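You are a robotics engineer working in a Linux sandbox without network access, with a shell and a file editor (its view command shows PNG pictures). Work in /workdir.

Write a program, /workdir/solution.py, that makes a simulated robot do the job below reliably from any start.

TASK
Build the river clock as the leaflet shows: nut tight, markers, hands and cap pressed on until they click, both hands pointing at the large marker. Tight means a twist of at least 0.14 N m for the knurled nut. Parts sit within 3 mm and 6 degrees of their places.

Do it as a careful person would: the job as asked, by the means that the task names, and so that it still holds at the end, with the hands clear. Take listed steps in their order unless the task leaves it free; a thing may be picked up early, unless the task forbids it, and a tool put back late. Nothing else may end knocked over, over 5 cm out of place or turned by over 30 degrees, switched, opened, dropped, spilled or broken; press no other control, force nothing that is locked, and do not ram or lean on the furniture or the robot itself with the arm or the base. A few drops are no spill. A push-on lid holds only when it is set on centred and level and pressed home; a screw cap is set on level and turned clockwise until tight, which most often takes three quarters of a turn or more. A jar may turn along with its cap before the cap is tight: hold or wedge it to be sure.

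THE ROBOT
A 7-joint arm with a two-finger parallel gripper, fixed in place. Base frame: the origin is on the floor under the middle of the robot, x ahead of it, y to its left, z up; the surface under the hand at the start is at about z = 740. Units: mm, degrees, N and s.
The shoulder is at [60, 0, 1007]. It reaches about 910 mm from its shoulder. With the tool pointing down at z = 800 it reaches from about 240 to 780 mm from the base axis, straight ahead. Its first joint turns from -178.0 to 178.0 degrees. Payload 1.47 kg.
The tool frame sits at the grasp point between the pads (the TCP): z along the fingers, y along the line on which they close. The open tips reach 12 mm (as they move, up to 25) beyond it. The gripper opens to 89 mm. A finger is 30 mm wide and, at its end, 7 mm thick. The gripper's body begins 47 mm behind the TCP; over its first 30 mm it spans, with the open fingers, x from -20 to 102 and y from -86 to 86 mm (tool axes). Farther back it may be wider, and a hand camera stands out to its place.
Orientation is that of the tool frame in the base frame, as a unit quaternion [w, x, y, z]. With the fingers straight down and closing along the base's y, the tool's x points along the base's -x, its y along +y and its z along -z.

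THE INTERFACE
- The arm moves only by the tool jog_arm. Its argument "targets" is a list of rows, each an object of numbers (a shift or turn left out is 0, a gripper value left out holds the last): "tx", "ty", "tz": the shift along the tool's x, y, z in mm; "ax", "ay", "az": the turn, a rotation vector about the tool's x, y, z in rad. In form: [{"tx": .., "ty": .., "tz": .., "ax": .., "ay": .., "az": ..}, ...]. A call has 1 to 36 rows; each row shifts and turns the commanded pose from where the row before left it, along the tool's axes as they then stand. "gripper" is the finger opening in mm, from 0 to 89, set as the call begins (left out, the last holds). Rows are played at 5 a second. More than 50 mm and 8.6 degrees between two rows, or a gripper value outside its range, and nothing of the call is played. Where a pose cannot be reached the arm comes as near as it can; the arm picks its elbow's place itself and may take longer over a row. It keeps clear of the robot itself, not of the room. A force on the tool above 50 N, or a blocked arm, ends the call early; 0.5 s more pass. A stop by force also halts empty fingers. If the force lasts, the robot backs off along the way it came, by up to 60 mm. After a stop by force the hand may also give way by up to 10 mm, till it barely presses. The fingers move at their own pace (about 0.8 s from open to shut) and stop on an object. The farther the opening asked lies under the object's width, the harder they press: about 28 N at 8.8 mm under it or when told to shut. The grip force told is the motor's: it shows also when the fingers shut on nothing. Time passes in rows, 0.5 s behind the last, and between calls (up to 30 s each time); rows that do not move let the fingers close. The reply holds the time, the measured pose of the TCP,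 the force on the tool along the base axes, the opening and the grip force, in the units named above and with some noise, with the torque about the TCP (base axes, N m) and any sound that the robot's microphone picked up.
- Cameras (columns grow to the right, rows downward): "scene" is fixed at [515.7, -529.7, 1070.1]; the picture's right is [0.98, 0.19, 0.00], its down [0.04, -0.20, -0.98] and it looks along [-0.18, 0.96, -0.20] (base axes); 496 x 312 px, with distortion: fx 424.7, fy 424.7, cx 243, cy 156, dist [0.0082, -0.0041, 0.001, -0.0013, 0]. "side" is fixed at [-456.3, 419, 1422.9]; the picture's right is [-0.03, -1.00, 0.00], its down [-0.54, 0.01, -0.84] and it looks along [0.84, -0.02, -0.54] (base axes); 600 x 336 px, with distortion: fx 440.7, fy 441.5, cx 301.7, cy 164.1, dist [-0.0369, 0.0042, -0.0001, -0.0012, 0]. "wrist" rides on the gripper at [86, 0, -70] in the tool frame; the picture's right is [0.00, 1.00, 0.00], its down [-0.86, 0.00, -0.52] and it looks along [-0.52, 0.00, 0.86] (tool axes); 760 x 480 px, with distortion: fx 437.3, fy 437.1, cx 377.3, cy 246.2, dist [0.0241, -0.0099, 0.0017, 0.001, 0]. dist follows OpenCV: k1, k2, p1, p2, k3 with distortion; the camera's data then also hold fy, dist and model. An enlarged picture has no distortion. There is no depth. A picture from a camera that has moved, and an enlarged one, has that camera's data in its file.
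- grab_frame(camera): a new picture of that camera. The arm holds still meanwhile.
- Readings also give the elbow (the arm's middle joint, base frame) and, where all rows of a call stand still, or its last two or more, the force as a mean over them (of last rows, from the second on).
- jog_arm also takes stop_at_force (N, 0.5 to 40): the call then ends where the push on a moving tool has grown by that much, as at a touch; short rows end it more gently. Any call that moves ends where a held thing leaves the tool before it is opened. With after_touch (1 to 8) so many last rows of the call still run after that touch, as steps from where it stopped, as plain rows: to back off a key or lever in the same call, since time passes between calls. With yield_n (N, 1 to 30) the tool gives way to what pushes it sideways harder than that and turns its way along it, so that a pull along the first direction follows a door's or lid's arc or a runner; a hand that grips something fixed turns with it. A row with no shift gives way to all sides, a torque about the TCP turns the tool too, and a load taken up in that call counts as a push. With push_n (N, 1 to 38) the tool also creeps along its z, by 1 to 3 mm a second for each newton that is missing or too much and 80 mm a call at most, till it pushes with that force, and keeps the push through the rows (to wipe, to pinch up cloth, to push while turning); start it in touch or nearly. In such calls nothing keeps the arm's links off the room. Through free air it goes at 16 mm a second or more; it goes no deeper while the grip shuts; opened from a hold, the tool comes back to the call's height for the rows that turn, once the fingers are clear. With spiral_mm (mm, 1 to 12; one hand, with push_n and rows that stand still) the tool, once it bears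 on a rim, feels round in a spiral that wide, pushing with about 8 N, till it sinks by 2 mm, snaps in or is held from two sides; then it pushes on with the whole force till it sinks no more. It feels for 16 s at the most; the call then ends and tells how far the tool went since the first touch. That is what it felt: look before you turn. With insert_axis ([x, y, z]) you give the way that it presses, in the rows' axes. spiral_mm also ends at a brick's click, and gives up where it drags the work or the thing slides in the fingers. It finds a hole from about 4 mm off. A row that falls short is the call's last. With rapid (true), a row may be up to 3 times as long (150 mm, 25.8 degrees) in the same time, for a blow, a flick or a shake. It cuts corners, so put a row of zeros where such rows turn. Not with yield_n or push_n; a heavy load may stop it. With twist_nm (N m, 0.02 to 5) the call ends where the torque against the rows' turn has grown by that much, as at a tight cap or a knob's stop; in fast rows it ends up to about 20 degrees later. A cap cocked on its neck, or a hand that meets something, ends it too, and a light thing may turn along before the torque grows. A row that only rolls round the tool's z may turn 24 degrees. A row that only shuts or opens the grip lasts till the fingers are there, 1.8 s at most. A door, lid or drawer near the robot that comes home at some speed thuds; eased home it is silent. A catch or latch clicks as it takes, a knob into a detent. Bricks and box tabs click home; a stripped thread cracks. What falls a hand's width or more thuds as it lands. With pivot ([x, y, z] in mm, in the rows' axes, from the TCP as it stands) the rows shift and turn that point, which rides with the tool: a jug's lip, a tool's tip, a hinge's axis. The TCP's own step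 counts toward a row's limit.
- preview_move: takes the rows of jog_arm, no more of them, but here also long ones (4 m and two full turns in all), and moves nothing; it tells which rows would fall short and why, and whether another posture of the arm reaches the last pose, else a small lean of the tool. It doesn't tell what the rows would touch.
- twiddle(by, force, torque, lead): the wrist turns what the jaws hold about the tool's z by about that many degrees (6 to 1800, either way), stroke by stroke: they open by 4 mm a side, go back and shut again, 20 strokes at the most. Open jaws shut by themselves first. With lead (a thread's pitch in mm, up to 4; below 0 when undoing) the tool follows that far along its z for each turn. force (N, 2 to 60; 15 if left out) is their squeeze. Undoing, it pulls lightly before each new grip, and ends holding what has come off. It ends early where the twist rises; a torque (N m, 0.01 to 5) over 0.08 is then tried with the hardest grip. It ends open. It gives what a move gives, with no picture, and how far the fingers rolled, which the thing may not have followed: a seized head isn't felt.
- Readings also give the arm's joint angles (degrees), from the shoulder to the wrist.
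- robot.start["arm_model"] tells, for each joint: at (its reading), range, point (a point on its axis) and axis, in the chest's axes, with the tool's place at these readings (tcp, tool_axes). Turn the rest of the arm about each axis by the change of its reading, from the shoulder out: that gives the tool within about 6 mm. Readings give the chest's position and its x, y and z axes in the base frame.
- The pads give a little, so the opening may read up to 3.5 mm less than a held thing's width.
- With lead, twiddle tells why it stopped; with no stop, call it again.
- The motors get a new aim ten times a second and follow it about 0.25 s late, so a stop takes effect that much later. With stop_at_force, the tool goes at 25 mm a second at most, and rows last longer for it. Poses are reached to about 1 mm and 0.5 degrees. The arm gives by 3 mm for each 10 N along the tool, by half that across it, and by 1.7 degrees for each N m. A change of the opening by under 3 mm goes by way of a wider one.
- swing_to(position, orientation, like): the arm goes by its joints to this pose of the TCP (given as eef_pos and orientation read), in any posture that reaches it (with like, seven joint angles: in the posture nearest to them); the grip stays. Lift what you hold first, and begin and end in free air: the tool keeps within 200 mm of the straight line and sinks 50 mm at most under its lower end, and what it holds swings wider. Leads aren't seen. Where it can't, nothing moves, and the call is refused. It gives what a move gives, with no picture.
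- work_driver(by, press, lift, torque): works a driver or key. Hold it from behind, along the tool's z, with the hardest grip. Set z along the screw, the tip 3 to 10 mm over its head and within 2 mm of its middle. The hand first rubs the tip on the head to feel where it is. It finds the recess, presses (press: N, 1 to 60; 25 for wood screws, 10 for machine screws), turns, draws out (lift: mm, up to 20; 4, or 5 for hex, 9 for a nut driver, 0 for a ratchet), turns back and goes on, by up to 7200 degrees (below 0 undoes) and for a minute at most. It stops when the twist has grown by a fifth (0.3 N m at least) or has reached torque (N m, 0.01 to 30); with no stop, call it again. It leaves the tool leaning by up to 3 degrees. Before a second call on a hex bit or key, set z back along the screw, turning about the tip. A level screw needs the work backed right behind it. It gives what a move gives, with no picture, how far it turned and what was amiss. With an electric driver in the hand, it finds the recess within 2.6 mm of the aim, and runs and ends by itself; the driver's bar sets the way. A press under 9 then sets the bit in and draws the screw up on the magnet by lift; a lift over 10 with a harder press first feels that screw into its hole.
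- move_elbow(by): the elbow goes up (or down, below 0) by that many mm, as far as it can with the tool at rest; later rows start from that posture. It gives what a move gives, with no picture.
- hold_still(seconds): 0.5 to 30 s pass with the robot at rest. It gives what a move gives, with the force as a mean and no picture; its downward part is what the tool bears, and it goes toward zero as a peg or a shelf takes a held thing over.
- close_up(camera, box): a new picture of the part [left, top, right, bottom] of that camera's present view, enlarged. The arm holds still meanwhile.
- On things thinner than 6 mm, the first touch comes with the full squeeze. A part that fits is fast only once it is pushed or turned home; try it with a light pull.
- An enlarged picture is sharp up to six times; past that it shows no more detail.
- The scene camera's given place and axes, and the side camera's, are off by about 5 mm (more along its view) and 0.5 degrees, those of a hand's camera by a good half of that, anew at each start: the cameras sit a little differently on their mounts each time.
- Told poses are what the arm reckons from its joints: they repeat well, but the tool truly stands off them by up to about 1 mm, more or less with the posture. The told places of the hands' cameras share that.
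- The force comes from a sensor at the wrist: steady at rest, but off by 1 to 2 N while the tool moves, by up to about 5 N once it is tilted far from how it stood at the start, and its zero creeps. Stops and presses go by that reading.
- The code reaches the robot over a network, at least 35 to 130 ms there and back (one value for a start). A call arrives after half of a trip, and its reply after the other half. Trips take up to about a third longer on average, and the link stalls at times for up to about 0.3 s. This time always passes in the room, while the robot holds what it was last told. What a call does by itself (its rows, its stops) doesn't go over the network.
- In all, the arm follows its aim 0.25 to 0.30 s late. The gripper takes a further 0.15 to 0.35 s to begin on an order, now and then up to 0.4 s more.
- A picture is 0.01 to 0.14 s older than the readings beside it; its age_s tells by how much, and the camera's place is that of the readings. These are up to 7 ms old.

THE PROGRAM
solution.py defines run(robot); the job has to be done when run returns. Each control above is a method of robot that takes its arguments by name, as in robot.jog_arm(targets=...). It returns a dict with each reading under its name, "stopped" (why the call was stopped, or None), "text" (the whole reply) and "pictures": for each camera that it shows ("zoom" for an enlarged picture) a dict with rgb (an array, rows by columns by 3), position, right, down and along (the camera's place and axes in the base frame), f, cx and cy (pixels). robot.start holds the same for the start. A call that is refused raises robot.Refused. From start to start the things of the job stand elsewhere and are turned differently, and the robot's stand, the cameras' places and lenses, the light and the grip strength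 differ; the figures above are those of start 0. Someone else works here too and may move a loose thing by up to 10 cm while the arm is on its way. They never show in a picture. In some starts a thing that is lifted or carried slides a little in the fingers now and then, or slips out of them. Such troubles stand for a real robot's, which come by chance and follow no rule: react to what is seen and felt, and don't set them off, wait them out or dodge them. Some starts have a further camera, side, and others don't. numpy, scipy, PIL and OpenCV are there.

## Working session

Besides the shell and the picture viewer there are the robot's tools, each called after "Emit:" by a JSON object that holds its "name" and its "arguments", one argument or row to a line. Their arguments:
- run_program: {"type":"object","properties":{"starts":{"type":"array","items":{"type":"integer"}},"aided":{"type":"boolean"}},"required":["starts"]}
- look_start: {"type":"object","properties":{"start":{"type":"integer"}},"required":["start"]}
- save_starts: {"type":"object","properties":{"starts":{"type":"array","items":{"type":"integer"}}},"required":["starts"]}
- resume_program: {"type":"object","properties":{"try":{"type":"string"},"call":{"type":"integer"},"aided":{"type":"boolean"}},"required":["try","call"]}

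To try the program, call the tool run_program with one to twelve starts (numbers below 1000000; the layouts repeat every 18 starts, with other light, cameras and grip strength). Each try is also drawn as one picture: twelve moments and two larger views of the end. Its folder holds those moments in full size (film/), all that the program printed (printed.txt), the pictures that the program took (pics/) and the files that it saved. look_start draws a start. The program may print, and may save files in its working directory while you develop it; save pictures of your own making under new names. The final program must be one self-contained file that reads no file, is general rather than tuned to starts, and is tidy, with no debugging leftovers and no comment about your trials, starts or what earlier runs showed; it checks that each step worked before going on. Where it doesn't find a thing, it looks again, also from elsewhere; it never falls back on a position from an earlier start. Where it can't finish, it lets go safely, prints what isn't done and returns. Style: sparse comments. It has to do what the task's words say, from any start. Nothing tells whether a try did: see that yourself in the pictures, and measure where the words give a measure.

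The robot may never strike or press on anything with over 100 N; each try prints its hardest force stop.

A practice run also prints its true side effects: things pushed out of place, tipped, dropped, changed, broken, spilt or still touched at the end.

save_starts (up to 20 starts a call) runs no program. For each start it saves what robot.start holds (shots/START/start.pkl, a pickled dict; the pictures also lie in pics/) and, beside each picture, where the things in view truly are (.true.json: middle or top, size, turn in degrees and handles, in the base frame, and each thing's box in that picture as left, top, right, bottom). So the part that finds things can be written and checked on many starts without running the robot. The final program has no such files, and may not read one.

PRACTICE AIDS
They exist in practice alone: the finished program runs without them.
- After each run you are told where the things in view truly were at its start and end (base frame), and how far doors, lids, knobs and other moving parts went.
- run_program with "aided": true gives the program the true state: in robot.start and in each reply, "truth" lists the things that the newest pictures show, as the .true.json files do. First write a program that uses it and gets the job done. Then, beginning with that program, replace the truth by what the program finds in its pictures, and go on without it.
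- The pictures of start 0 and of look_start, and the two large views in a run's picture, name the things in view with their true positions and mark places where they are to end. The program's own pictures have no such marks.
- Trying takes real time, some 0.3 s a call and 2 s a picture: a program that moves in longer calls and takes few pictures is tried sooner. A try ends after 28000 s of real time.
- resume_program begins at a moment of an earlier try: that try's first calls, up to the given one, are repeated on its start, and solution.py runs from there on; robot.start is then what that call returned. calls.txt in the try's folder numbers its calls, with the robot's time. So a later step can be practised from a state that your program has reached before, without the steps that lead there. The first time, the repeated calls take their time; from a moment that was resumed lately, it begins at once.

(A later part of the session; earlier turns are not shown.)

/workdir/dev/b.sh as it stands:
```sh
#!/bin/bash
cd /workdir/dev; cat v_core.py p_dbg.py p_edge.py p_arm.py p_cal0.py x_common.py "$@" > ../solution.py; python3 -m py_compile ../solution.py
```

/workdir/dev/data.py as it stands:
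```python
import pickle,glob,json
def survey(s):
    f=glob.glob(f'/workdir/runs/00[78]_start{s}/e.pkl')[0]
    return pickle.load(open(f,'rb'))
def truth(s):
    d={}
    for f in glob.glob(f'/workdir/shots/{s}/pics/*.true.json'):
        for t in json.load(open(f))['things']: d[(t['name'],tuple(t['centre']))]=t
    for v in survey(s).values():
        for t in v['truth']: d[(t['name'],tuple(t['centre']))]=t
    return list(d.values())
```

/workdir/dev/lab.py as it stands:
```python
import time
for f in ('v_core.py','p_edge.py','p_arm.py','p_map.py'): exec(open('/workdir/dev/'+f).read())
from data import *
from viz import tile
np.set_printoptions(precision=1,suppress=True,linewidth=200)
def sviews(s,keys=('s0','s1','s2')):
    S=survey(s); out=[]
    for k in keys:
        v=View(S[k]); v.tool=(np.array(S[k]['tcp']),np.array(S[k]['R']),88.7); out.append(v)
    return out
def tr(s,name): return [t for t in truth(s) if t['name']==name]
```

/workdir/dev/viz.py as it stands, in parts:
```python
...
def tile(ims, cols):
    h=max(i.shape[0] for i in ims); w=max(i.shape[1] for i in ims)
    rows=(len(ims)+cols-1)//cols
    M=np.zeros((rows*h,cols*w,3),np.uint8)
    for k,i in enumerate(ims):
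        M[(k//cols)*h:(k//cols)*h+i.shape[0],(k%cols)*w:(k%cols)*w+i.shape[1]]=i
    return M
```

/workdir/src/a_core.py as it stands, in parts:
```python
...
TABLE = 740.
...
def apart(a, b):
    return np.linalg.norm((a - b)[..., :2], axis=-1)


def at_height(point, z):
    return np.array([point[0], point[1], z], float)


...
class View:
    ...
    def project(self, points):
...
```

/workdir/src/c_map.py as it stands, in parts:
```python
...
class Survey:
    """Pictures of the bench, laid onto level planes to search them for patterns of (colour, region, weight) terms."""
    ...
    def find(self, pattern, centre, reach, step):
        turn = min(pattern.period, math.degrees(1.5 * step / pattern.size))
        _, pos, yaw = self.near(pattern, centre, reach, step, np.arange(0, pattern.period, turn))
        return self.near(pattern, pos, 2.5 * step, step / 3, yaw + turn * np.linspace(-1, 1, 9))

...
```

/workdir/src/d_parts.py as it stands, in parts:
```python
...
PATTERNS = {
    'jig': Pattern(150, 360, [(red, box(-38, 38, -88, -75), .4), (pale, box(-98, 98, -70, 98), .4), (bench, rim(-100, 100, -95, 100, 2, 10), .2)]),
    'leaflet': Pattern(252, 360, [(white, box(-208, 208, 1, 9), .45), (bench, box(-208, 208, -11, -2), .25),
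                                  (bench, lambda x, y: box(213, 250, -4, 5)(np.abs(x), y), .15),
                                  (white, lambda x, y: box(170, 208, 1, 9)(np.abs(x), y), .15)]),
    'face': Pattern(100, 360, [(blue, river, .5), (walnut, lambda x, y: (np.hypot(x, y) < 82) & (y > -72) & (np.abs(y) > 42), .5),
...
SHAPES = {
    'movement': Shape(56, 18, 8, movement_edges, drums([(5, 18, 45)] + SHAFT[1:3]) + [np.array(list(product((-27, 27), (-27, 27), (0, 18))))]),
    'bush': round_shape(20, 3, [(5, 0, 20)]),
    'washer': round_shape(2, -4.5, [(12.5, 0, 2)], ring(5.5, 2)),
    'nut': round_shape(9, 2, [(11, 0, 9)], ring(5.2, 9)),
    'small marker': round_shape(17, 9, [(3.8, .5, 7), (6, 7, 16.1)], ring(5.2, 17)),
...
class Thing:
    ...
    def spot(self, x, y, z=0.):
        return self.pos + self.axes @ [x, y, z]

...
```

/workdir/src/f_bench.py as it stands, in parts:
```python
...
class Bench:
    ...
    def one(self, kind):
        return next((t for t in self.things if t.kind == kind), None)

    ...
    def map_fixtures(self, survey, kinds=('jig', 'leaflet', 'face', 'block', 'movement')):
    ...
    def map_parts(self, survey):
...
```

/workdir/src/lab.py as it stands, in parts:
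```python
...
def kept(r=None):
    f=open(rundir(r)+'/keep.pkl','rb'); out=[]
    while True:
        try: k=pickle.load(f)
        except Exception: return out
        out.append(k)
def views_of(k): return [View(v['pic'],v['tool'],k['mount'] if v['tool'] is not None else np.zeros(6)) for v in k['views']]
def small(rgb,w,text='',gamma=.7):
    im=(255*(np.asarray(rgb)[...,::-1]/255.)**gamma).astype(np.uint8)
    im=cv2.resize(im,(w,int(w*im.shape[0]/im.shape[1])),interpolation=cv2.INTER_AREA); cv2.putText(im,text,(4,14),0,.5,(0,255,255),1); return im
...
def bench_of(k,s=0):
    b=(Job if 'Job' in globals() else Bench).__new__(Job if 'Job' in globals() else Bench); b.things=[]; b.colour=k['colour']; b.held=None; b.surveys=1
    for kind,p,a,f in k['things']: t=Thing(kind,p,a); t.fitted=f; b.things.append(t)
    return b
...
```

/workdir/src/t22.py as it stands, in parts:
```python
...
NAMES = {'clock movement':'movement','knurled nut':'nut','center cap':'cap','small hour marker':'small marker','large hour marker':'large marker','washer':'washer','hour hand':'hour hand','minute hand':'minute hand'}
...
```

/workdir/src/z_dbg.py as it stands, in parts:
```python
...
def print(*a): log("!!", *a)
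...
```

```bash
cd /workdir; cat src/h_job.py; cat src/z_dbg.py src/z_drop.py; cat src/b.sh src/l.sh
```

```text
class Job(Handler):
    """The steps of the leaflet."""
    attempts = 6

    def __init__(self, robot):
        super().__init__(robot)
        self.pinched = []
        self.doubts = []

    def prepare(self):
        self.find_jig()
        for _ in range(3):
            if not all(self.one(kind) for kind in ('face', 'leaflet', 'block')):
                self.survey()
        if not self.one('face'):
            raise Trouble('the face is not in sight')
        jig = self.one('jig')
        for turn in (0, -40, 40):
            views = self.close_ups(jig.spot(0, 0, 6), jig.yaw + 90 + turn, 0, 185, 62, 89)
            jig.pos, jig.axes, share = fit_edges(views, jig_edges, jig.pos, jig.axes, [3, 3, .5, 0, 0, 2], (3.5, 2, 1.2, .6, .4))
            if share > .4:
                jig.fitted = True
                return
        raise Trouble('the nest cannot be made out')

    def clear_jig(self):
        self.clear(lambda t: t.kind != 'movement' and gaps([self.one('jig')], t.middle[None])[0].min() < 0)

    def seat_movement(self):
        jig = self.one('jig')
        self.clear_jig()
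        self.fetch('movement')
        if self.lower(jig.pos, self.best_yaw(jig.pos, jig.yaw + np.array([90, 0, 180])), 10, 3) > 3:
            raise Trouble('the movement does not go into the nest')
        movement = self.let_go(jig.pos)
        views = self.close_ups(jig.spot(0, 0, 30), jig.yaw + 90, 0, 190, 52, 66)
        movement.pos, movement.axes, share = fit_edges(views, movement_edges, jig.pos, jig.axes, [2, 2, .5, 0, 0, 2])
        if share < .4 or apart(movement.pos, jig.pos) > 2.5:
            raise Trouble('the movement does not sit in the nest')
        movement.pos[2], movement.fitted = jig.pos[2], True

    def sight_face(self, turn=0):
        face = self.one('face')
        self.go_to_look(*self.viewpoint(face.spot(0, 0, 14), self.one('jig').yaw + 90 + turn, 0, 215), 80)
        return self.fit_dots(face, self.sight_dots(self.arm.look(), face))

    def look_at_face(self):
        if not any(self.sight_face(turn) for turn in (0, -60, 60)):
            raise Trouble('the face is not where it was')

    def pinch_path(self, pinch):
        """Poses from over the rest to clear of the jig, each with the fingers' opening."""
        face, movement, axes = self.one('face'), self.one('movement'), self.one('jig').axes
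        carry = [pinch.carrying(at_height(face.pos + (movement.pos - face.pos) * s, 840), rot_z(face.yaw + wrap(bearing(axes[:, 0]) - face.yaw) * s))
                 for s in (.33, .66)]
        parts = [*pinch.picking(face), carry, *pinch.placing(movement.pos, axes)]
        return [(*pose, width) for part, width in zip(parts, (36, 36, 36, 22, 14, 14, 14, 14, 23)) for pose in part]

    def rank_pinches(self):
        """Ways to take the face that the arm reaches, with the low points that the gripper sweeps, best first."""
        face, kin, ranked = self.one('face'), self.arm.kin, []
        fixed = [t for t in self.things if t.kind in ('jig', 'block', 'leaflet')] + [rest_of(face)]
        loose = [t for t in self.things if t.kind in SHAPES and not t.fitted]
        for pinch in (Pinch(angle, side) for angle in range(165, 355, 5) for side in (1, -1)):
            path = self.pinch_path(pinch)
            points = np.vstack([pos + tool_points(width) @ axes.T for pos, axes, width in path])
            points = points[points[:, 2] < TABLE + 42]
            distance, depth = gaps(fixed, points)
            room = np.where(depth > -1, distance, 99).min()
            margin = kin.margin([pose[:2] for pose in path]) if room > 1.5 else -1
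            if margin > 5:
                ranked.append((min(margin, 25) + 2 * min(room, 5) - 4 * sum(touches(t, points) for t in loose), pinch, points))
        return [r[1:] for r in sorted(ranked, key=lambda r: -r[0])]

    def reach_for_face(self):
        """Bring the gripper, turned on its side, over the rim of the face."""
        arm, face = self.arm, self.one('face')
        for pinch, points in [r for r in self.rank_pinches() if all(abs(r[0].angle - a) > 7 for a in self.pinched)][:6]:
            self.keep_out = points[::7]
            self.clear(lambda t: touches(t, points))
            path = [pose[:2] for pose in self.pinch_path(pinch)]
            if self.change_posture(*path[0], 36) and arm.can_follow(path):
                self.pinched.append(pinch.angle)
                if not self.fit_dots(face, self.sight_dots(arm.look(), face)):
                    break
                face.pos[2] = TABLE + 24
                return pinch
        raise Trouble('the face cannot be reached')

    def carry_face(self, pinch):
        """Pinch the face and leave it on the shaft, or else back on its rest."""
        arm = self.arm
        down, under, lift, close, up = pinch.picking(self.one('face'))
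        if arm.jog(down, rest=1) and arm.jog(under, step=8, rest=1, stop_at_force=6.):
            arm.jog(lift, turn=5, rest=1)
            arm.grip(22)
            arm.jog(close, turn=5, rest=1)
            if abs(arm.grip(0, rest=3) - 13) < 3:
                if arm.jog(up, step=10, turn=3) and self.thread_face(pinch):
                    return
                if arm.width < 10:
                    arm.jog([(arm.pos - 30 * arm.axes[:, 2] + rise * UP, arm.axes) for rise in (5, 90)], step=15)
                    raise Trouble('the face slipped out of the fingers')
                arm.jog(up[::-1] + close, step=10, turn=3)
            arm.grip(22)
            arm.jog(lift[-1:], turn=5)
            arm.grip(36)
            arm.jog(lift[::-1], turn=5)
        arm.jog(under[:1] + down[::-1], step=15)
        raise Trouble('the face could not be brought onto the shaft')

    def sight_held_face(self, pinch):
        """Measure how the face sits in the pinch; gives the shaft's foot as the same pictures show it."""
        arm, movement = self.arm, self.one('movement')
        views = [arm.look()] + [arm.enlarge(np.array([377, row]), np.array([127, 80])) for row in (80, 220, 400)]
        axes = arm.axes @ pinch.hold[1].T
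        pos, axes = sight_rim(views, arm.pos - axes @ pinch.hold[0], axes)
        pinch.hold = (arm.pos - pos) @ axes, axes.T @ arm.axes
        shaft = fit_edges(views[2:3], turned([(5, 19, 43.5)] + SHAFT[1:], spacing=.3), movement.pos, np.eye(3), [0, 3, 3, 0, 0, 0],
                          (3, 2, 1.2, .6, .4), rot_z(bearing(movement.pos - views[0].pos)))
        return at_height(shaft.pos, movement.pos[2]), heading(bearing(movement.pos - views[0].pos))

    def thread_face(self, pinch):
        """Lower the held face over the shaft, feeling for it along the line of sight, and slip out from under it."""
        arm, jig, movement = self.arm, self.one('jig'), self.one('movement')
        (pos, tool), = pinch.placing(movement.pos, jig.axes)[0]
        if not arm.jog([(pos + 8 * UP, tool), (pos, tool)], step=20, turn=4, rest=2):
            return False
        arm.true_up()
        shaft, ray = self.sight_held_face(pinch)
        for along in (0, -2.5, 2.5, -5, 5):
            over, thread, leave = pinch.placing(shaft + along * ray, jig.axes)
            arm.jog(over, step=8, turn=3, rest=1)
            arm.true_up()
            short = arm.feel(thread, 4., step=3, turn=2)
            if arm.width < 10:
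                return False
            if short < 5:
                face = self.one('face')
                self.things = [t for t in self.things if t.kind != 'rest'] + [rest_of(face)]
                face.pos, face.axes = movement.pos + 18 * UP, jig.axes
                arm.grip(23)
                arm.jog(leave[:3], step=5, turn=3, stop_at_force=8.)
                arm.jog(leave[2:])
                return True
        arm.jog(over, step=8, turn=3)
        return False

    def face_is_seated(self):
        face, jig = self.one('face'), self.one('jig')
        return (self.sight_face() and apart(face.pos, self.one('movement').pos) < 3 and abs(face.pos[2] - jig.pos[2] - 18) < 1.5
                and abs(wrap(face.yaw - jig.yaw)) < 3.5)

    def square_face(self):
        """Push the flat into line with the sides of the open fingers, just over the fence."""
        arm, jig = self.arm, self.one('jig')
        axes, height = upright(jig.yaw + 90), 29.5 + tip_reach(66)
        self.go(jig.spot(0, -104, height + 22), axes, width=66)
        if arm.move(jig.spot(0, -104, height), step=8, stop_at_force=4.):
            arm.move(jig.spot(0, -87.5, height), step=1.5, stop_at_force=3.)
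        arm.jog([(jig.spot(0, -100, height + rise), axes) for rise in (0, 30)], step=10)

    def seat_face(self):
        if apart(self.one('face').pos, self.one('movement').pos) > 15:
            self.clear_jig()
            self.look_at_face()
            if abs(self.one('face').pos[2] - TABLE - 24) > 4:
                raise Trouble('the face is off its rest')
            self.carry_face(self.reach_for_face())
            self.turn_upright()
        for _ in range(3):
            if self.face_is_seated():
                self.one('face').fitted = True
                return
            self.square_face()
        raise Trouble('the face does not lie on the movement')

    def look_at_shaft(self, stack=(), half=26):
        """Measure the shaft, with the parts that are on it as (radius, bottom, top); gives the pictures."""
        movement, top = self.one('movement'), max([33] + [s[2] for s in stack])
        sections = list(stack) + [(radius, max(low, top), high) for radius, low, high in SHAFT if high > top + 2]
        views = self.close_ups(movement.spot(0, 0, 50), self.one('jig').yaw + 90, 0, 165, half, 50)
        fit = fit_edges(views, turned(sections, spacing=.5), movement.pos, movement.axes, [1.5, 1.5, .4, 0, 0, 0], (1.6, 1, .6, .4))
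        if fit.share > .5:
            movement.pos = at_height(fit.pos, movement.pos[2])
        return views

    def record(self, kind, foot):
        """Count the part as fitted, and forget what was taken for it."""
        self.things = [t for t in self.things if t.kind != kind] + [Thing(kind, foot)]
        self.things[-1].fitted = True

    def washer_is_on(self):
        views, foot = self.look_at_shaft(), self.one('movement').spot(0, 0, 32)
        fit = fit_edges(views, lambda eye: ring(12.5, 2), foot, np.eye(3), [1, 1, 1, 0, 0, 0], (2, 1.2, .6, .4))
        return fit.share > .68 and np.linalg.norm(fit.pos - foot) < 2.5

    def seat_washer(self):
        movement = self.one('movement')
        if not self.washer_is_on():
            self.fetch('washer')
            foot = movement.spot(0, 0, 32)
            if self.lower(foot, self.best_yaw(foot, self.one('jig').yaw + np.array([90, 60, 120, 30])), 39, 9) > 9:
                raise Trouble('the washer does not go on the shaft')
            self.let_go(foot)
            if not self.washer_is_on():
                raise Trouble('the washer does not lie on the face')
        self.record('washer', movement.spot(0, 0, 32))

    def nut_height(self):
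        """How high the nut is on the shaft, or None."""
        views, movement = self.look_at_shaft(STACK[:1]), self.one('movement')
        fit = max((fit_edges(views, SHAPES['nut'].edges, movement.spot(0, 0, height), np.eye(3), [.5, .5, 1, 0, 0, 0], (1.3, .7, .4))
                   for height in (34, 36.5, 39, 41.5)), key=lambda f: f.share)
        covered = match_outline(views, [brass_mask(view, fit.pos) for view in views], Thing('nut', fit.pos), 4, [0], .15)
        return fit.pos[2] - movement.pos[2] if covered else None

    def grip_nut(self, yaw):
        """Take a new hold with the wrist wound back."""
        arm, pos = self.arm, self.one('movement').spot(0, 0, 36.6 + tip_reach(22))
        arm.grip(32)
        arm.roll(wrap(yaw - yaw_and_lean(arm.aim[1])[0] - 120) + 120)
        arm.move(pos, upright(yaw), step=10, rest=1)
        arm.true_up()
        arm.move(pos, upright(yaw), rest=3)
        arm.zero()
        if abs(arm.grip(0) - 22) > 2.5:
            raise Trouble('the fingers missed the nut')

    def tighten(self, yaw):
        """Turn on slowly; the fingers ride over the knurl before they could strip the thread. Gives the twist reached."""
        arm, twists = self.arm, []
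        self.grip_nut(yaw)
        arm.roll(-160, turn=6)
        for _ in range(14):
            arm.roll(-5, rest=1)
            twists.append(arm.twist)
        return sorted(twists)[-2]

    def seat_nut(self):
        arm, movement = self.arm, self.one('movement')
        yaw, twists = arm.kin.azimuth(movement.pos) + 115, [0]
        if self.nut_height() is None:
            self.fetch('nut')
            if self.lower(movement.spot(0, 0, 39.5), yaw, 32, 3) > 3:
                raise Trouble('the nut does not reach the thread')
            self.held = None
            arm.rise(-1.5)
            arm.roll(-230, lead=1., twist_nm=.08)
        else:
            self.go(movement.spot(0, 0, 85 + tip_reach(32)), upright(yaw), width=32)
        self.record('nut', movement.spot(0, 0, 34))
        for _ in range(16):
            self.grip_nut(yaw)
            if not arm.roll(-230, lead=1., twist_nm=.08):
                twists.append(self.tighten(yaw))
            if max(twists) > .165 or sum(twist > .1 for twist in twists) == 3:
                break
        arm.grip(32)
        arm.rise(45, step=15)
        height = self.nut_height()
        if max(twists) < .115 or height is None or height > 38:
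            raise Trouble('the nut does not get tight')
        self.look_at_face()

    def press_home(self, foot, yaw, above):
        """Press the held part on until it clicks, giving way to what pushes it sideways."""
        arm, kind = self.arm, self.held.kind
        for _ in range(3):
            self.lower(foot, yaw, above, 2.5)
            for _ in range(12):
                if arm.snapped() or arm.push > 20:
                    break
                arm.move(arm.aim[0] + .12 * at_height(arm.force - arm.unloaded[0], 0) - 1.6 * UP, rest=1)
            if arm.snapped():
                return self.let_go(foot)
            arm.move(at_height(arm.aim[0], arm.pos[2] + above), step=4, stop_at_force=6.)
        raise Trouble(f'the {kind} does not click')

    def is_seated(self, kind, foot, yaw=None):
        shape, azimuth = SHAPES[kind], self.one('jig').yaw + 90
        for turn in (0, -35):
            views = self.close_ups(foot + shape.height / 2 * UP, azimuth + turn, 0, 175, 25 if yaw is None else 55, 50)
            fit = fit_edges(views, shape.edges, foot, rot_z(yaw or 0), [2, 2, 2, 0, 0, 0 if yaw is None else 4])
            if fit.share > .45 and np.linalg.norm(fit.pos - foot) < 3 and abs(wrap(bearing(fit.axes[:, 0]) - (yaw or 0))) < 5:
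                return True
        return False

    def click_on(self, kind, foot, above, yaws, yaw=None):
        """Press such a part on at foot, pointing along yaw if that is given; what has clicked is never pulled at."""
        self.fetch(kind)
        part = self.press_home(foot, self.best_yaw(foot, yaws if yaw is None else [yaw - self.twist()]), above)
        if not self.arm.snapped():
            raise Trouble(f'the {kind} came loose again')
        part.fitted = True
        if not self.is_seated(kind, foot, yaw):
            self.doubts.append(f'the {kind} clicked but is not seen in its place')

    def seat_marker(self, kind, angle):
        self.look_at_face()
        face = self.one('face')
        foot = face.pos + 62 * heading(face.yaw + angle) + 6.7 * UP
        self.click_on(kind, foot, 11, face.yaw + 90 + np.array([0, -30, 30, -60, 60, -90, 90]))

    def seat_hand(self, kind, level):
        self.look_at_face()
        self.look_at_shaft(STACK[1:level])
        height = STACK[level][1]
        self.click_on(kind, self.one('movement').spot(0, 0, height), 71 - height, None, self.one('face').yaw + 90)

    def seat_cap(self):
        self.look_at_shaft(STACK[2:])
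        self.click_on('cap', self.one('movement').spot(0, 0, 63.7), 8, self.one('jig').yaw + np.array([90, 60, 120]))

    def steps(self):
        markers = [(f'marker at {hour}', partial(self.seat_marker, 'large marker' if hour == 12 else 'small marker', 90 - 30 * hour))
                   for hour in (3, 6, 9, 12)]
        return [('movement', self.seat_movement), ('face', self.seat_face), ('washer', self.seat_washer), ('nut', self.seat_nut), *markers,
                ('hour hand', partial(self.seat_hand, 'hour hand', 2)), ('minute hand', partial(self.seat_hand, 'minute hand', 3)),
                ('cap', self.seat_cap)]

    def persist(self, name, step):
        """Try a step until it works, getting free and looking over the bench again after each mishap."""
        for attempt in range(self.attempts):
            try:
                if attempt:
                    self.get_free()
                    self.blanks = []
                    self.survey()
                return step()
            except (Trouble, self.arm.robot.Refused) as trouble:
                print(f'{name}: {trouble}')
        raise Trouble(f'the {name} could not be fitted')

    def withdraw(self):
        for _ in range(3):
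            try:
                self.get_free()
                break
            except (Trouble, self.arm.robot.Refused) as trouble:
                print(trouble)
        self.arm.move(at_height(self.arm.aim[0], max(self.arm.aim[0][2], TABLE + 250)))


def run(robot):
    job = Job(robot)
    left = job.steps()
    try:
        job.prepare()
        while left:
            job.persist(*left[0])
            left.pop(0)
        print('; '.join(job.doubts) or 'The clock is built.')
    except (Trouble, robot.Refused) as trouble:
        print(f'Stopped: {trouble}. Not done: {", ".join(name for name, _ in left)}.')
    job.withdraw()
import builtins, pickle, sys, time as _time
_log = open('log.txt', 'w')
_STD = ('time','eef_pos','orientation','wrist_force','torque','grip_width','grip_force','joint angles','elbow','chest position','chest axes','mean force',"joints allow a turn about the tool's z of")
np.set_printoptions(precision=2, suppress=True, linewidth=200)
JOINTS = False
def log(*a):
    builtins.print(*a, file=_log); _log.flush()
def _f(v, n=1): return ','.join('%.*f' % (n, x) for x in v)
def short(l):
    return l.replace('the force on the tool changed by as much as was asked', 'TOUCH').replace("; the commanded pose now lies on the row's line, as far along as the tool got", '')
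_read = Arm.read; CALLS = [-1]
def _traced(a, r):
    _read(a, r); CALLS[0] += 1
    fr = sys._getframe(1); names = []
    while fr and len(names) < 3 and fr.f_code.co_name not in ('run', '<module>'):
        if fr.f_code.co_name not in ('jog', 'move', 'rise', 'wrapped'): names.append(fr.f_code.co_name)
        fr = fr.f_back
    d = (a.pos - a.aim[0]).round(1) if hasattr(a, 'aim') else ''
    log(' #%d %.0f' % (CALLS[0], r['time']), '<'.join(names[:2]), _f(a.pos), 'y%.1f,%.1f' % tuple(wrap(np.array(yaw_and_lean(a.axes)))), 'd', _f(d), 'F', _f(a.force), 'T', _f(a.torque, 2), 'w', r['grip_width'], round(r['grip_force']),
        *(['j', _f(r['joint angles'], 0)] if JOINTS else []), *[short(l) for l in r['text'].split('\n') if l.split(':')[0] not in _STD])
Arm.read = _traced
TRUTH = {}
class _Spy:
    def __init__(self, robot): self.r = robot; self.start = robot.start; self.Refused = robot.Refused
    def __getattr__(self, name):
        def call(**k):
            r = getattr(self.r, name)(**k)
            if name == 'preview_move': CALLS[0] += 1; log('preview', r['text'][:600].replace('\n', ' | '), list(r))
            if name in ('grab_frame', 'close_up'): CALLS[0] += 1; TRUTH['last'] = r.get('truth', [])
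            return r
        return call
_init = Arm.__init__
Arm.__init__ = lambda self, robot: _init(self, _Spy(robot))
def pack(v):
    return dict(pic=dict(rgb=v.rgb.astype(np.uint8), position=v.told[0], right=v.told[1][:, 0], down=v.told[1][:, 1], along=v.told[1][:, 2], f=v.f[0], fy=v.f[1], cx=v.c[0], cy=v.c[1], dist=v.dist), tool=v.tool)
_kept = open('keep.pkl', 'wb')
def keep(name, bench, views, **more):
    pickle.dump(dict(name=name, views=[pack(v) for v in views], mount=bench.arm.mount, colour=bench.colour, truth=TRUTH.get('last'),
                     things=[(t.kind, t.pos, t.axes, t.fitted) for t in bench.things], **more), _kept); _kept.flush()
def spy(bench, P, half, cam='scene'):
    robot = bench.arm.robot
    v = View(robot.start['pictures'][cam] if cam in robot.start['pictures'] else robot.grab_frame(camera=cam)['pictures'][cam], None, np.zeros(6))
    u = v.project(np.array(P, float)); h = half * v.scale(np.array(P, float)); w = h * v.size[0] / v.size[1]
    return View(robot.close_up(camera=cam, box=[int(max(0, u[0] - w)), int(max(0, u[1] - h)), int(min(v.size[0], u[0] + w)), int(min(v.size[1], u[1] + h))])['pictures']['zoom'], None, np.zeros(6))
def show_things(b):
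    for t in b.things: log('   ', t.kind, _f(t.pos), 'yaw %.1f' % t.yaw, '' if t.standing else 'AXIS ' + _f(t.axes[:, 2], 2), 'fitted' * t.fitted)
def after(cls, name, then):
    f = getattr(cls, name)
    def wrapped(self, *a, **k):
        t = _time.process_time(); r = f(self, *a, **k); then(self, r, _time.process_time() - t, *a, **k); return r
    setattr(cls, name, wrapped)
NAMES = {'face': 'clock face', 'movement': 'clock movement', 'nut': 'knurled nut', 'cap': 'center cap', 'small marker': 'small hour marker', 'large marker': 'large hour marker'}
def true_near(kind, pos):
    T = [t for t in TRUTH.get('last') or [] if t['name'] == NAMES.get(kind, kind)]
    if not T: return ''
    t = min(T, key=lambda t: np.linalg.norm(np.array(t['centre']) - pos))
    p = np.array(t['centre'], float) - {'hour hand': 15, 'minute hand': 22, 'face': 5.5}.get(kind, 0) * heading(t['yaw'] + 90); p[2] = t['foot_top_z'][0]
    return 'TRUE-est %s yaw %s tilt %s' % (_f(p - pos), t['yaw'], t['tilt'])
def _tilt(axes): return math.degrees(math.acos(min(1, abs(axes[2, 2]))))
after(Bench, 'map_parts', lambda b, r, t, s: (log('parts %.1fs' % t), show_things(b), keep('survey', b, s.views)))
after(Bench, 'fit_dots', lambda b, r, t, f, s, **a: (log('* face', r, _f(f.pos, 2), '%.2f' % f.yaw, [len(x[1]) for x in s], true_near('face', f.pos), *(['mount', _f(b.arm.mount, 3)] if a else []))))
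after(Handler, 'locate', lambda b, r, t, th, v: (log('* locate', r, th.kind, _f(th.pos), '%.1f' % th.yaw, 'axis', _f(th.axes[:, 2]), true_near(th.kind, th.pos)), keep('locate ' + th.kind, b, v, guess=(th.pos, th.axes))))
def _hold(b, r, t):
    a, h = b.arm, b.held; pos = a.pos + a.axes @ h.pos
    log('* hold', h.kind, _f(h.pos), 'slide,turn', _f(r), true_near(h.kind, pos))
    keep('hold ' + h.kind, b, LAST[-1:], held=(h.pos, h.axes))
after(Handler, 'sight_hold', _hold)
LAST = []
def _enl(a, r, t, *k): LAST[:] = [r]
after(Arm, 'enlarge', _enl)
_fit_edges = fit_edges; FITS = []
def fit_edges(*a, **k):
    r = _fit_edges(*a, **k); FITS[:] = FITS[-5:] + [r]; return r
def _sight(b, r, t, pinch):
    a = b.arm; axes = a.axes @ pinch.hold[1].T; p = a.pos - axes @ pinch.hold[0]; p0, a0 = pinch.pose(np.zeros(3), np.eye(3))
    log('* held face', pinch.angle, pinch.side, 'offset', _f((p - a.pos) @ a.axes + p0 @ a0), 'yaw %.1f' % bearing(axes[:, 0]), true_near('face', p), 'shaft', _f(r[0] - b.one('movement').pos), 'ray', _f(r[1]))
after(Job, 'sight_held_face', _sight)
after(Job, 'look_at_shaft', lambda b, r, t, *a: log('* shaft', _f(b.one('movement').pos, 2), '%.2f' % FITS[-1].share, true_near('movement', b.one('movement').pos)))
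after(Job, 'is_seated', lambda b, r, t, kind, foot, yaw=None: log('* seated', r, kind, _f(FITS[-1].pos - foot), '%.1f' % wrap(bearing(FITS[-1].axes[:, 0]) - (yaw or 0)), '%.2f' % FITS[-1].share, true_near(kind, foot)))
after(Job, 'washer_is_on', lambda b, r, t: log('* washer on', r, '%.2f' % FITS[-1].share))
after(Job, 'nut_height', lambda b, r, t: log('* nut height', r))
after(Job, 'tighten', lambda b, r, t, y: log('* twist %.3f' % r))
after(Handler, 'take', lambda b, r, t, th, g: log('* took', th.kind, _f(g.pos), 'yaw %.0f lean %d w %.0f/%.0f' % g[1:]))
after(Job, 'rank_pinches', lambda b, r, t: log('* pinches %.1fs' % t, [(p.angle, p.side) for p, _ in r[:8]]))
after(Handler, 'lower', lambda b, r, t, *a, **k: log('* lowered %.1f' % r, b.arm.sounds))
after(Job, 'prepare', lambda b, r, t: log('* jig', _f(b.one('jig').pos, 2), '%.2f' % b.one('jig').yaw))
def print(*a): log("!!", *a)
_close_ups = Bench.close_ups
def _cu(b, *a):
    v = _close_ups(b, *a); name = sys._getframe(1).f_code.co_name
    if name != 'inspect': keep(name, b, v)
    return v
Bench.close_ups = _cu
import random
_rng = random.Random(); _done = set(); _STEP = ['']
_jog0 = Arm.jog
def _jog(a, poses, *k, **o):
    fr = sys._getframe(1)
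    if fr.f_code.co_name == 'go' and fr.f_back.f_code.co_name == 'lower' and _STEP[0] not in _done and len(poses) > 3 and (DROP is None or _STEP[0] in DROP):
        _done.add(_STEP[0])
        _rng.seed(repr(a.pos.round(0)) + SALT)
        n = _rng.randint(1, len(poses) - 1); rows, aim = a.rows(poses, 45., 8.5); n = _rng.randint(0, len(rows) - 1)
        if n: a.read(a.robot.jog_arm(targets=rows[:n]))
        a.read(a.robot.jog_arm(targets=rows[n:] + [{'tx': 0.}] * 3, gripper=a.width + 12)); a.aim = a.pos, a.axes
        log('* DROPPED', _STEP[0], n, len(rows)); a.grip(0)
        raise Trouble('dropped')
    return _jog0(a, poses, *k, **o)
Arm.jog = _jog
_persist = Job.persist
def _p(b, name, step):
    _STEP[0] = name
    try: _persist(b, name, step); log('* STEP OK', name)
    except Trouble as t:
        log('* STEP FAILED', name, t)
        if name in ('movement', 'face'): raise
        b.get_free()
Job.persist = _p
def _truth(b, r, t):
    for x in TRUTH.get('last') or []:
        if x['tilt'] > 3 and x['name'] != 'leaflet': log('* tilted', x['name'], x['centre'], x['tilt'], x['foot_top_z'])
after(Bench, 'survey', _truth)
DROP = None; SALT = ''
Job.attempts = 3
#!/bin/bash
cd /workdir/src; cat a_core.py b_edge.py c_map.py d_parts.py e_arm.py f_bench.py g_face.py h_hand.py h_job.py "$@" > ../solution.py; python3 -m py_compile ../solution.py
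#!/bin/bash
cd /workdir; d=$(ls -d runs/* | tail -1); echo $d; cut -c1-${1:-200} $d/log.txt
```

```bash
cd /workdir/src; cat lab.py t22.py t24.py show.py ed.py t9.py
```

```text
import time, pickle, glob, sys
for f in ('a_core','b_edge','c_map','d_parts','e_arm','f_bench','g_face','h_hand','h_job'):
    if glob.glob('/workdir/src/%s.py'%f): exec(compile(open('/workdir/src/%s.py'%f).read(),f,'exec'))
sys.path.append('/workdir/dev')
from data import survey as old_survey, truth as old_truth
from viz import tile
np.set_printoptions(precision=1,suppress=True,linewidth=200)
def sviews(s,keys=('s0','s1','s2')):
    S=old_survey(s)
    return [View(S[k],(np.array(S[k]['tcp']),np.array(S[k]['R']),88.7),np.zeros(6)) for k in keys]
def start(s): return pickle.load(open(f'/workdir/shots/{s}/start.pkl','rb'))
def foot(t):
    p=np.array(t['centre'],float); p[2]=t['foot_top_z'][0]
    return p-{'hour hand':15,'minute hand':22,'clock face':5.5}.get(t['name'],0)*heading(t['yaw']+90)
def rundir(r):
    g=sorted(glob.glob('/workdir/runs/*' if r is None else '/workdir/runs/%s'%r)); return g[-1]
def kept(r=None):
    f=open(rundir(r)+'/keep.pkl','rb'); out=[]
    while True:
        try: k=pickle.load(f)
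        except Exception: return out
        out.append(k)
def views_of(k): return [View(v['pic'],v['tool'],k['mount'] if v['tool'] is not None else np.zeros(6)) for v in k['views']]
def small(rgb,w,text='',gamma=.7):
    im=(255*(np.asarray(rgb)[...,::-1]/255.)**gamma).astype(np.uint8)
    im=cv2.resize(im,(w,int(w*im.shape[0]/im.shape[1])),interpolation=cv2.INTER_AREA); cv2.putText(im,text,(4,14),0,.5,(0,255,255),1); return im
def drawn(v,edges,colour=(0,255,0)):
    im=v.rgb.astype(np.uint8).copy()
    for u in v.project(edges[:,:3]): cv2.circle(im,(int(u[0]*8),int(u[1]*8)),12,colour,-1,cv2.LINE_AA,3)
    return im
def bench_of(k,s=0):
    b=(Job if 'Job' in globals() else Bench).__new__(Job if 'Job' in globals() else Bench); b.things=[]; b.colour=k['colour']; b.held=None; b.surveys=1
    for kind,p,a,f in k['things']: t=Thing(kind,p,a); t.fitted=f; b.things.append(t)
    return b
import json
def pic_view(run,n,width=6,mount=np.zeros(6)):
    f=sorted(glob.glob(rundir(run)+'/pics/%s*.png'%n))[-1]; p=json.load(open(f[:-4]+'.json')); p['rgb']=cv2.imread(f)[...,::-1]
    v=View(p,None,mount); axes=v.told[1]@np.array([[0,1,0],[-.856,0,-.517],[-.517,0,.856]])
    v.tool=(v.told[0]-axes@[86,0,-70],axes,width); return v
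from lab import *
NAMES = {'clock movement':'movement','knurled nut':'nut','center cap':'cap','small hour marker':'small marker','large hour marker':'large marker','washer':'washer','hour hand':'hour hand','minute hand':'minute hand'}
def true_of(k,kinds,p):
    T=[t for t in k['truth'] or [] if NAMES.get(t['name']) in kinds]
    if not T: return None
    t=min(T,key=lambda t:apart(np.array(t['centre']),p))
    return t if apart(np.array(t['centre']),p)<(45 if kinds[0] in HANDS+('movement',) else 16) else None
if __name__=='__main__':
  seen=set()
  for run in sys.argv[2:]:
    for i,k in enumerate(kept(run)):
        if not k['name'].startswith('locate'): continue
        kind=k['name'][7:]; kinds=STUDS if kind in STUDS+('stud',) else (kind,)
        if sys.argv[1]!='all' and not any(w in kinds[0] for w in sys.argv[1].split(',')): continue
        V=views_of(k); b=bench_of(k); g=Thing(kind,*k['guess']); p=g.middle; t=true_of(k,kinds,p)
        key=(run,kinds,tuple((p[:2]/5).round()))
        if key in seen: continue
        seen.add(key)
        fl=float(b.floor(p)); floors=[fl]+([fl-7] if (fl==757 or fl>780) and kinds==STUDS else [])+([766] if kind=='washer' and fl==757 else [])
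        others=[l for x in b.things if x.fitted and x.kind in SHAPES for l in x.lumps[:3]]
        t0=time.time()
        M=[material_mask(v,kinds[0],p,k['colour'],others) for v in V]
        F=identify(V,M,kinds,p+[1.5,-1,0],floors,20 if kind=='movement' else 12,[0,3,6,9,12])
        def d(f):
            th=f[2]; return '%s t%.0f z%.1f s%.2f sh%.2f c%.2f%s'%(th.kind[:7],math.degrees(math.acos(np.clip(th.axes[2,2],-1,1))),th.pos[2],f[0],f[1],f[3]/f[4],'R' if f[5] else '')
        tilt=lambda th: math.degrees(math.acos(np.clip(th.axes[2,2],-1,1)))
        ok=bool(t) and bool(F) and F[0][2].kind==NAMES[t['name']] and min(abs(tilt(F[0][2])-t['tilt']),abs(180-tilt(F[0][2])-t['tilt'])+99*(kind not in('nut','washer')))<10 and (t['tilt']>3 or (abs(F[0][2].pos[2]-t['foot_top_z'][0])<2.5 and apart(F[0][2].pos,foot(t))<2.5))
        rival=[f for f in F[1:] if f[2].kind!=F[0][2].kind or abs(tilt(f[2])-tilt(F[0][2]))>10]
        print('ok ' if ok else 'BAD' if t else 'non',run[4:].replace('start',''),i,t and (NAMES[t['name']][:7],t['tilt'],t['foot_top_z'][0]),'|',d(F[0]) if F else None,'|',d(rival[0]) if rival else '','%.0fs'%(time.time()-t0),flush=True)
from t22 import *
import builtins
tilt=lambda th: math.degrees(math.acos(np.clip(th.axes[2,2],-1,1)))
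_refine=refine; LOG=[]
def refine(views,thing,at_rest):
    r=_refine(views,thing,at_rest); LOG.append((thing,r,at_rest)); return r
identify.__globals__['refine']=refine
seen=set()
for run in sys.argv[2:]:
    for i,k in enumerate(kept(run)):
        if not k['name'].startswith('locate'): continue
        kind=k['name'][7:]; kinds=STUDS if kind in STUDS+('stud',) else (kind,)
        if not any(w in kinds[0] for w in sys.argv[1].split(',')): continue
        V=views_of(k); b=bench_of(k); g=Thing(kind,*k['guess']); p=g.middle; t=true_of(k,kinds,p)
        key=(run,kinds,tuple((p[:2]/5).round()))
        if key in seen: continue
        seen.add(key); g.pos+=[1.5,-1,0]; LOG.clear(); t0=time.time()
        r=b.locate(g,V); e=[x for x in LOG if x[0].pos is g.pos]
        ok=r and bool(t) and g.kind==NAMES[t['name']] and min(abs(tilt(g)-t['tilt']),abs(180-tilt(g)-t['tilt'])+99*(kind not in('nut','washer')))<10 and (t['tilt']>3 or (abs(g.pos[2]-t['foot_top_z'][0])<3.8 and apart(g.pos,foot(t))<3))
        print('ok ' if ok else 'BAD' if t else 'FP ' if r else 'non',run[2:].replace('_start','/'),i,t and (t['name'][:7],t['tilt'],t['foot_top_z'][0]),'|',r and '%s t%.0f z%.1f sh%.2f %s'%(g.kind[:7],tilt(g),g.pos[2],e[0][1],'R'*e[0][2]),'%.0fs'%(time.time()-t0),flush=True)
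from lab import *
a=sys.argv[1:]; o=dict(cols=3,w=520,run=None,gamma=.7)
while a and '=' in a[0]:
    k,v=a.pop(0).split('='); o[k]=v if k=='run' else eval(v)
K=kept(o['run']); ims=[]
for n in a:
    if n[0].isdigit(): ims.append(small(cv2.imread(sorted(glob.glob(rundir(o['run'])+'/pics/%s*.png'%n))[-1])[...,::-1],o['w'],n,o['gamma']))
    else:
        name,_,idx=n.partition(':'); ks=[k for k in K if k['name'].startswith(name)]
        for k in (ks if not idx else [ks[int(idx)]]): ims+=[small(v['pic']['rgb'],o['w'],k['name'],o['gamma']) for v in k['views']]
cv2.imwrite('/workdir/m1.png',tile(ims,o['cols']))
def sub(f,a,b):
    s=open(f).read(); assert s.count(a)==1,(f,a,s.count(a)); open(f,'w').write(s.replace(a,b))
def method(f,name,text,indent='    '):
    """replace a def (method or function) by text"""
    import re
    s=open(f).read(); m=re.search(r'^%sdef %s\(.*?(?=^\n*%s\S|^\n*\S|\Z)'%(indent,name,'' if False else indent+'(?=def |@)' if indent else ''),s[0:],re.S|re.M) if False else None
    lines=s.split('\n'); i=[k for k,l in enumerate(lines) if l.startswith(indent+'def '+name+'(')]; assert len(i)==1,(name,i); i=i[0]; j=i+1
    while j<len(lines) and (not lines[j].strip() or lines[j].startswith(indent+' ')): j+=1
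    while not lines[j-1].strip(): j-=1
    open(f,'w').write('\n'.join(lines[:i]+(text.strip('\n').split('\n') if text else [])+lines[j+(0 if text else 1):]))
from t8 import *
from multiprocessing import Pool
import os
jigs=pickle.load(open('../dev/jigs.pkl','rb'))
np.set_printoptions(precision=0)
NAMES={'clock face':'face','clock movement':'movement','drilled block':'block','knurled nut':'nut'}
def gained(v,k):
    v.rgb=np.clip(v.rgb*k,0,255).astype(np.float32); v.tone=cv2.GaussianBlur(np.log(v.rgb+20),(0,0),.8); return v
def check(case):
    name,V,T=case; s=int(name.split('start')[-1])%18; cv2.setNumThreads(1)
    if level: k=level/(np.exp(bench_colour(V[1])[0])-4); V=[gained(v,k) for v in V]
    b=Bench.__new__(Bench); b.things=[Thing('jig',at_height(jigs[s][1],752),rot_z(jigs[s][2]))]; b.surveys=1; b.blanks=[]
    b.arm=Arm.__new__(Arm); b.arm.kin=Kinematics(start(s))
    S=Survey(V); b.map_fixtures(S); b.map_parts(S)
    T=[t for t in T if t['name']!='drying rest']; out=[]
    for t in b.things:
        if t.kind in('jig','leaflet'): continue
        c=min(T,key=lambda c:apart(foot(c),t.pos)); d=apart(foot(c),t.pos)
        ok=d<10 and (NAMES.get(c['name'],c['name'])==t.kind or t.kind=='stud' and ('marker' in c['name'] or 'cap' in c['name']))
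        if ok: T.remove(c)
        if not ok: out.append('F:'+t.kind)
        elif t.kind in HANDS and abs(wrap(t.yaw-c['yaw']-90))>10: out.append('YAW')
    return ' '.join([name[-7:]]+out+['MISS '+c['name'] for c in T if c['name']!='leaflet']+['free<500']*(len(b.free)<500)+['noleaf']*(not b.one('leaflet')))
if __name__=='__main__':
  for level in map(float,sys.argv[1:]):
    C=list(cases())+[('start21',[pic_view('024_start21',n,88.7) for n in('004','007','009')],old_truth(3))]*(level==0)
    print('level',level,*Pool(os.cpu_count()).map(check,C),sep=' | ')
```

```bash
cd /workdir/src; cat > t25.py <<'EOF'
from t22 import *
from multiprocessing import Pool
NAMES['clock face']='face'; NAMES['drilled block']='block'
def check(a):
    run,i=a; cv2.setNumThreads(1)
    k=kept(run)[i]; V=views_of(k); b=bench_of(k); b.blanks=[]
    S=Survey(V); out=[]
    m=b.one('movement')
    if not (m and m.fitted):
        sc,pos,yaw=S.find(PATTERNS['movement'],at_height(b.one('jig').spot(70,0),TABLE+18),520,5)
        t=[t for t in k['truth'] or [] if t['name']=='clock movement']
        out.append('mv %.2f %s %s'%(sc,pos[:2].round(),t and (t[0]['centre'],t[0]['tilt'])))
    b.map_fixtures(S); b.map_parts(S)
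    T=[t for t in k['truth'] or [] if t['name'] in NAMES]
    for t in T:
        if t['tilt']>3:
            near=[x for x in b.things if x.kind in SHAPES and apart(x.middle,np.array(t['centre']))<35]
            out.append('TILT %s %s %.0f -> %s'%(t['name'],t['centre'],t['tilt'],[(x.kind,int(apart(x.middle,np.array(t['centre'])))) for x in near]))
    return '%s %d '%(run,i)+' | '.join(out)+' || '+','.join(x.kind[:4] for x in b.things if not x.fitted and x.kind in SHAPES)
if __name__=='__main__':
    C=[(r,i) for r in sys.argv[1:] for i,k in enumerate(kept(r)) if k['name']=='survey']
    print(len(C))
    for l in Pool(2).imap(check,C): print(l,flush=True)
EOF
python3 - <<'EOF'
from lab import *
for r in ('035_start1','035_start11','035_start148','035_start124','035_start5','035_start17','034_start148'):
    K=kept(r); print(r,len(K),sum(k['name']=='survey' for k in K))
EOF
```

```text
035_start1 8 3
035_start11 8 3
035_start148 174 68
035_start124 112 23
035_start5 104 27
035_start17 105 12
034_start148 209 106
```

```bash
cd /workdir/src; timeout 550 python3 t25.py 035_start1 035_start11 035_start17 2>&1 | cut -c1-330; grep -h -E "DROPPED|tilted|!!|STEP" ../runs/035_start1/log.txt ../runs/035_start11/log.txt | head -40
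```

```text
18
035_start1 0 mv 0.90 [622. -57.] ([621.0, -61.0, 774.0], 0) || move,wash,nut,hour,minu,stud,stud,stud,stud,stud
035_start1 4 mv 0.72 [307.  55.] ([416.0, 274.0, 762.0], 106) | TILT clock movement [416.0, 274.0, 762.0] 106 -> [('stud', 6)] || move,wash,nut,hour,minu,stud,stud,stud,stud,stud,stud,stud
035_start1 6 mv 0.60 [817. -62.] ([416.0, 274.0, 762.0], 106) | TILT clock movement [416.0, 274.0, 762.0] 106 -> [('small marker', 2)] || wash,nut,hour,minu,stud,stud,smal,stud,stud
035_start11 0 mv 0.85 [641. 102.] ([643.0, 101.0, 774.0], 0) || move,wash,nut,hour,minu,stud,stud,stud,stud,stud
035_start11 4 mv 0.71 [251. 178.] ([467.0, 314.0, 768.0], 90) | TILT clock movement [467.0, 314.0, 768.0] 90 -> [('stud', 1)] || move,wash,nut,hour,minu,stud,stud,stud,stud,stud,stud
035_start11 6 mv 0.60 [851. -27.] ([467.0, 314.0, 768.0], 90) | TILT clock movement [467.0, 314.0, 768.0] 90 -> [('stud', 2)] || wash,nut,hour,minu,stud,stud,stud,stud,stud,stud
035_start17 0 mv 0.68 [304. 196.] ([303.0, 197.0, 774.0], 0) || move,wash,nut,hour,minu,stud,stud,stud,stud,stud
035_start17 4 mv 0.82 [340. 389.] ([340.0, 387.0, 790.0], 9) | TILT clock movement [340.0, 387.0, 790.0] 9 -> [('movement', 1)] || move,wash,nut,hour,minu,stud,stud,stud,stud,stud,stud
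035_start17 14  || wash,nut,hour,minu,stud,stud,stud,stud,stud
035_start17 17 TILT small hour marker [511.0, 207.0, 749.0] 180 -> [('stud', 0), ('stud', 28)] || wash,nut,hour,minu,stud,stud,stud,stud,stud,stud
035_start17 23 TILT small hour marker [511.0, 207.0, 749.0] 180 -> [('stud', 0), ('stud', 26)] || wash,nut,hour,minu,stud,stud,stud,stud,stud,stud,stud
035_start17 42 TILT small hour marker [447.0, 207.0, 746.0] 90 -> [('stud', 2)] || wash,hour,minu,larg,stud,cap,stud
035_start17 51 TILT small hour marker [578.0, 182.0, 746.0] 90 -> [('stud', 0)] || wash,hour,minu,stud,cap,larg,stud
035_start17 61 TILT large hour marker [480.0, 288.0, 748.0] 180 -> [('stud', 1)] || wash,hour,minu,cap,stud,stud
035_start17 73 TILT hour hand [381.0, 375.0, 788.0] 180 -> [('small marker', 33), ('hour hand', 15)] || wash,minu,hour,cap
035_start17 82 TILT hour hand [557.0, 176.0, 744.0] 180 -> [('hour hand', 13)] || wash,hour,minu,cap
035_start17 90 TILT hour hand [352.0, 397.0, 800.0] 174 -> [('movement', 14), ('nut', 13)] || wash,minu,hour,cap,stud
035_start17 99 TILT hour hand [352.0, 397.0, 801.0] 176 -> [('movement', 14), ('nut', 13), ('minute hand', 15)] || wash,stud
* DROPPED movement 10 22
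!! movement: dropped
* tilted clock movement [416.0, 274.0, 762.0] 106 [726.0, 799.0]
!! movement: the small marker is in the way
* tilted clock movement [416.0, 274.0, 762.0] 106 [726.0, 799.0]
!! movement: the small marker is in the way
* STEP FAILED movement the movement could not be fitted
!! Stopped: the movement could not be fitted. Not done: movement, face, washer, nut, marker at 3, marker at 6, marker at 9, marker at 12, hour hand, minute hand, cap.
* DROPPED movement 0 16
!! movement: dropped
* tilted clock movement [467.0, 314.0, 768.0] 90 [740.0, 796.0]
!! movement: the small marker is in the way
* tilted clock movement [467.0, 314.0, 768.0] 90 [740.0, 796.0]
!! movement: the small marker is in the way
* STEP FAILED movement the movement could not be fitted
!! Stopped: the movement could not be fitted. Not done: movement, face, washer, nut, marker at 3, marker at 6, marker at 9, marker at 12, hour hand, minute hand, cap.
```

```bash
cd /workdir/src; python3 - <<'EOF'
from lab import *
ims=[]
for r,i,c in (('035_start1',4,[416,274,762]),('035_start11',4,[467,314,768])):
    k=kept(r)[i]; V=views_of(k); b=bench_of(k)
    S=Survey(V)
    for z in (758,775,796):
        print(r,z,S.find(PATTERNS['movement'],np.array([c[0],c[1],z],float),40,5))
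    for v in V:
        im=v.rgb.copy()
        for p,col in ((c,(255,0,0)),([307,55,758] if r[-2:]=='t1' else [251,178,758],(0,255,0))):
            u=v.project(np.array(p,float)); cv2.circle(im,(int(u[0]),int(u[1])),45,col,1)
        ims.append(small(im,620))
cv2.imwrite('/workdir/m1.png',tile(ims,3))
EOF
```

```text
035_start1 758 (0.4816686511039734, array([432.8, 265.8, 758. ]), 65.8439401662438)
035_start1 775 (0.4929528832435608, array([431.2, 265.8, 775. ]), 1.7327352675327319)
035_start1 796 (0.4907897710800171, array([422.8, 274.2, 796. ]), 22.52555847792551)
035_start11 758 (0.49335235357284546, array([483.8, 297.5, 758. ]), 12.129146872729121)
035_start11 775 (0.5139245390892029, array([483.8, 297.5, 775. ]), 12.129146872729121)
035_start11 796 (0.49642783403396606, array([483.8, 290.8, 796. ]), 5.198205802598195)
```

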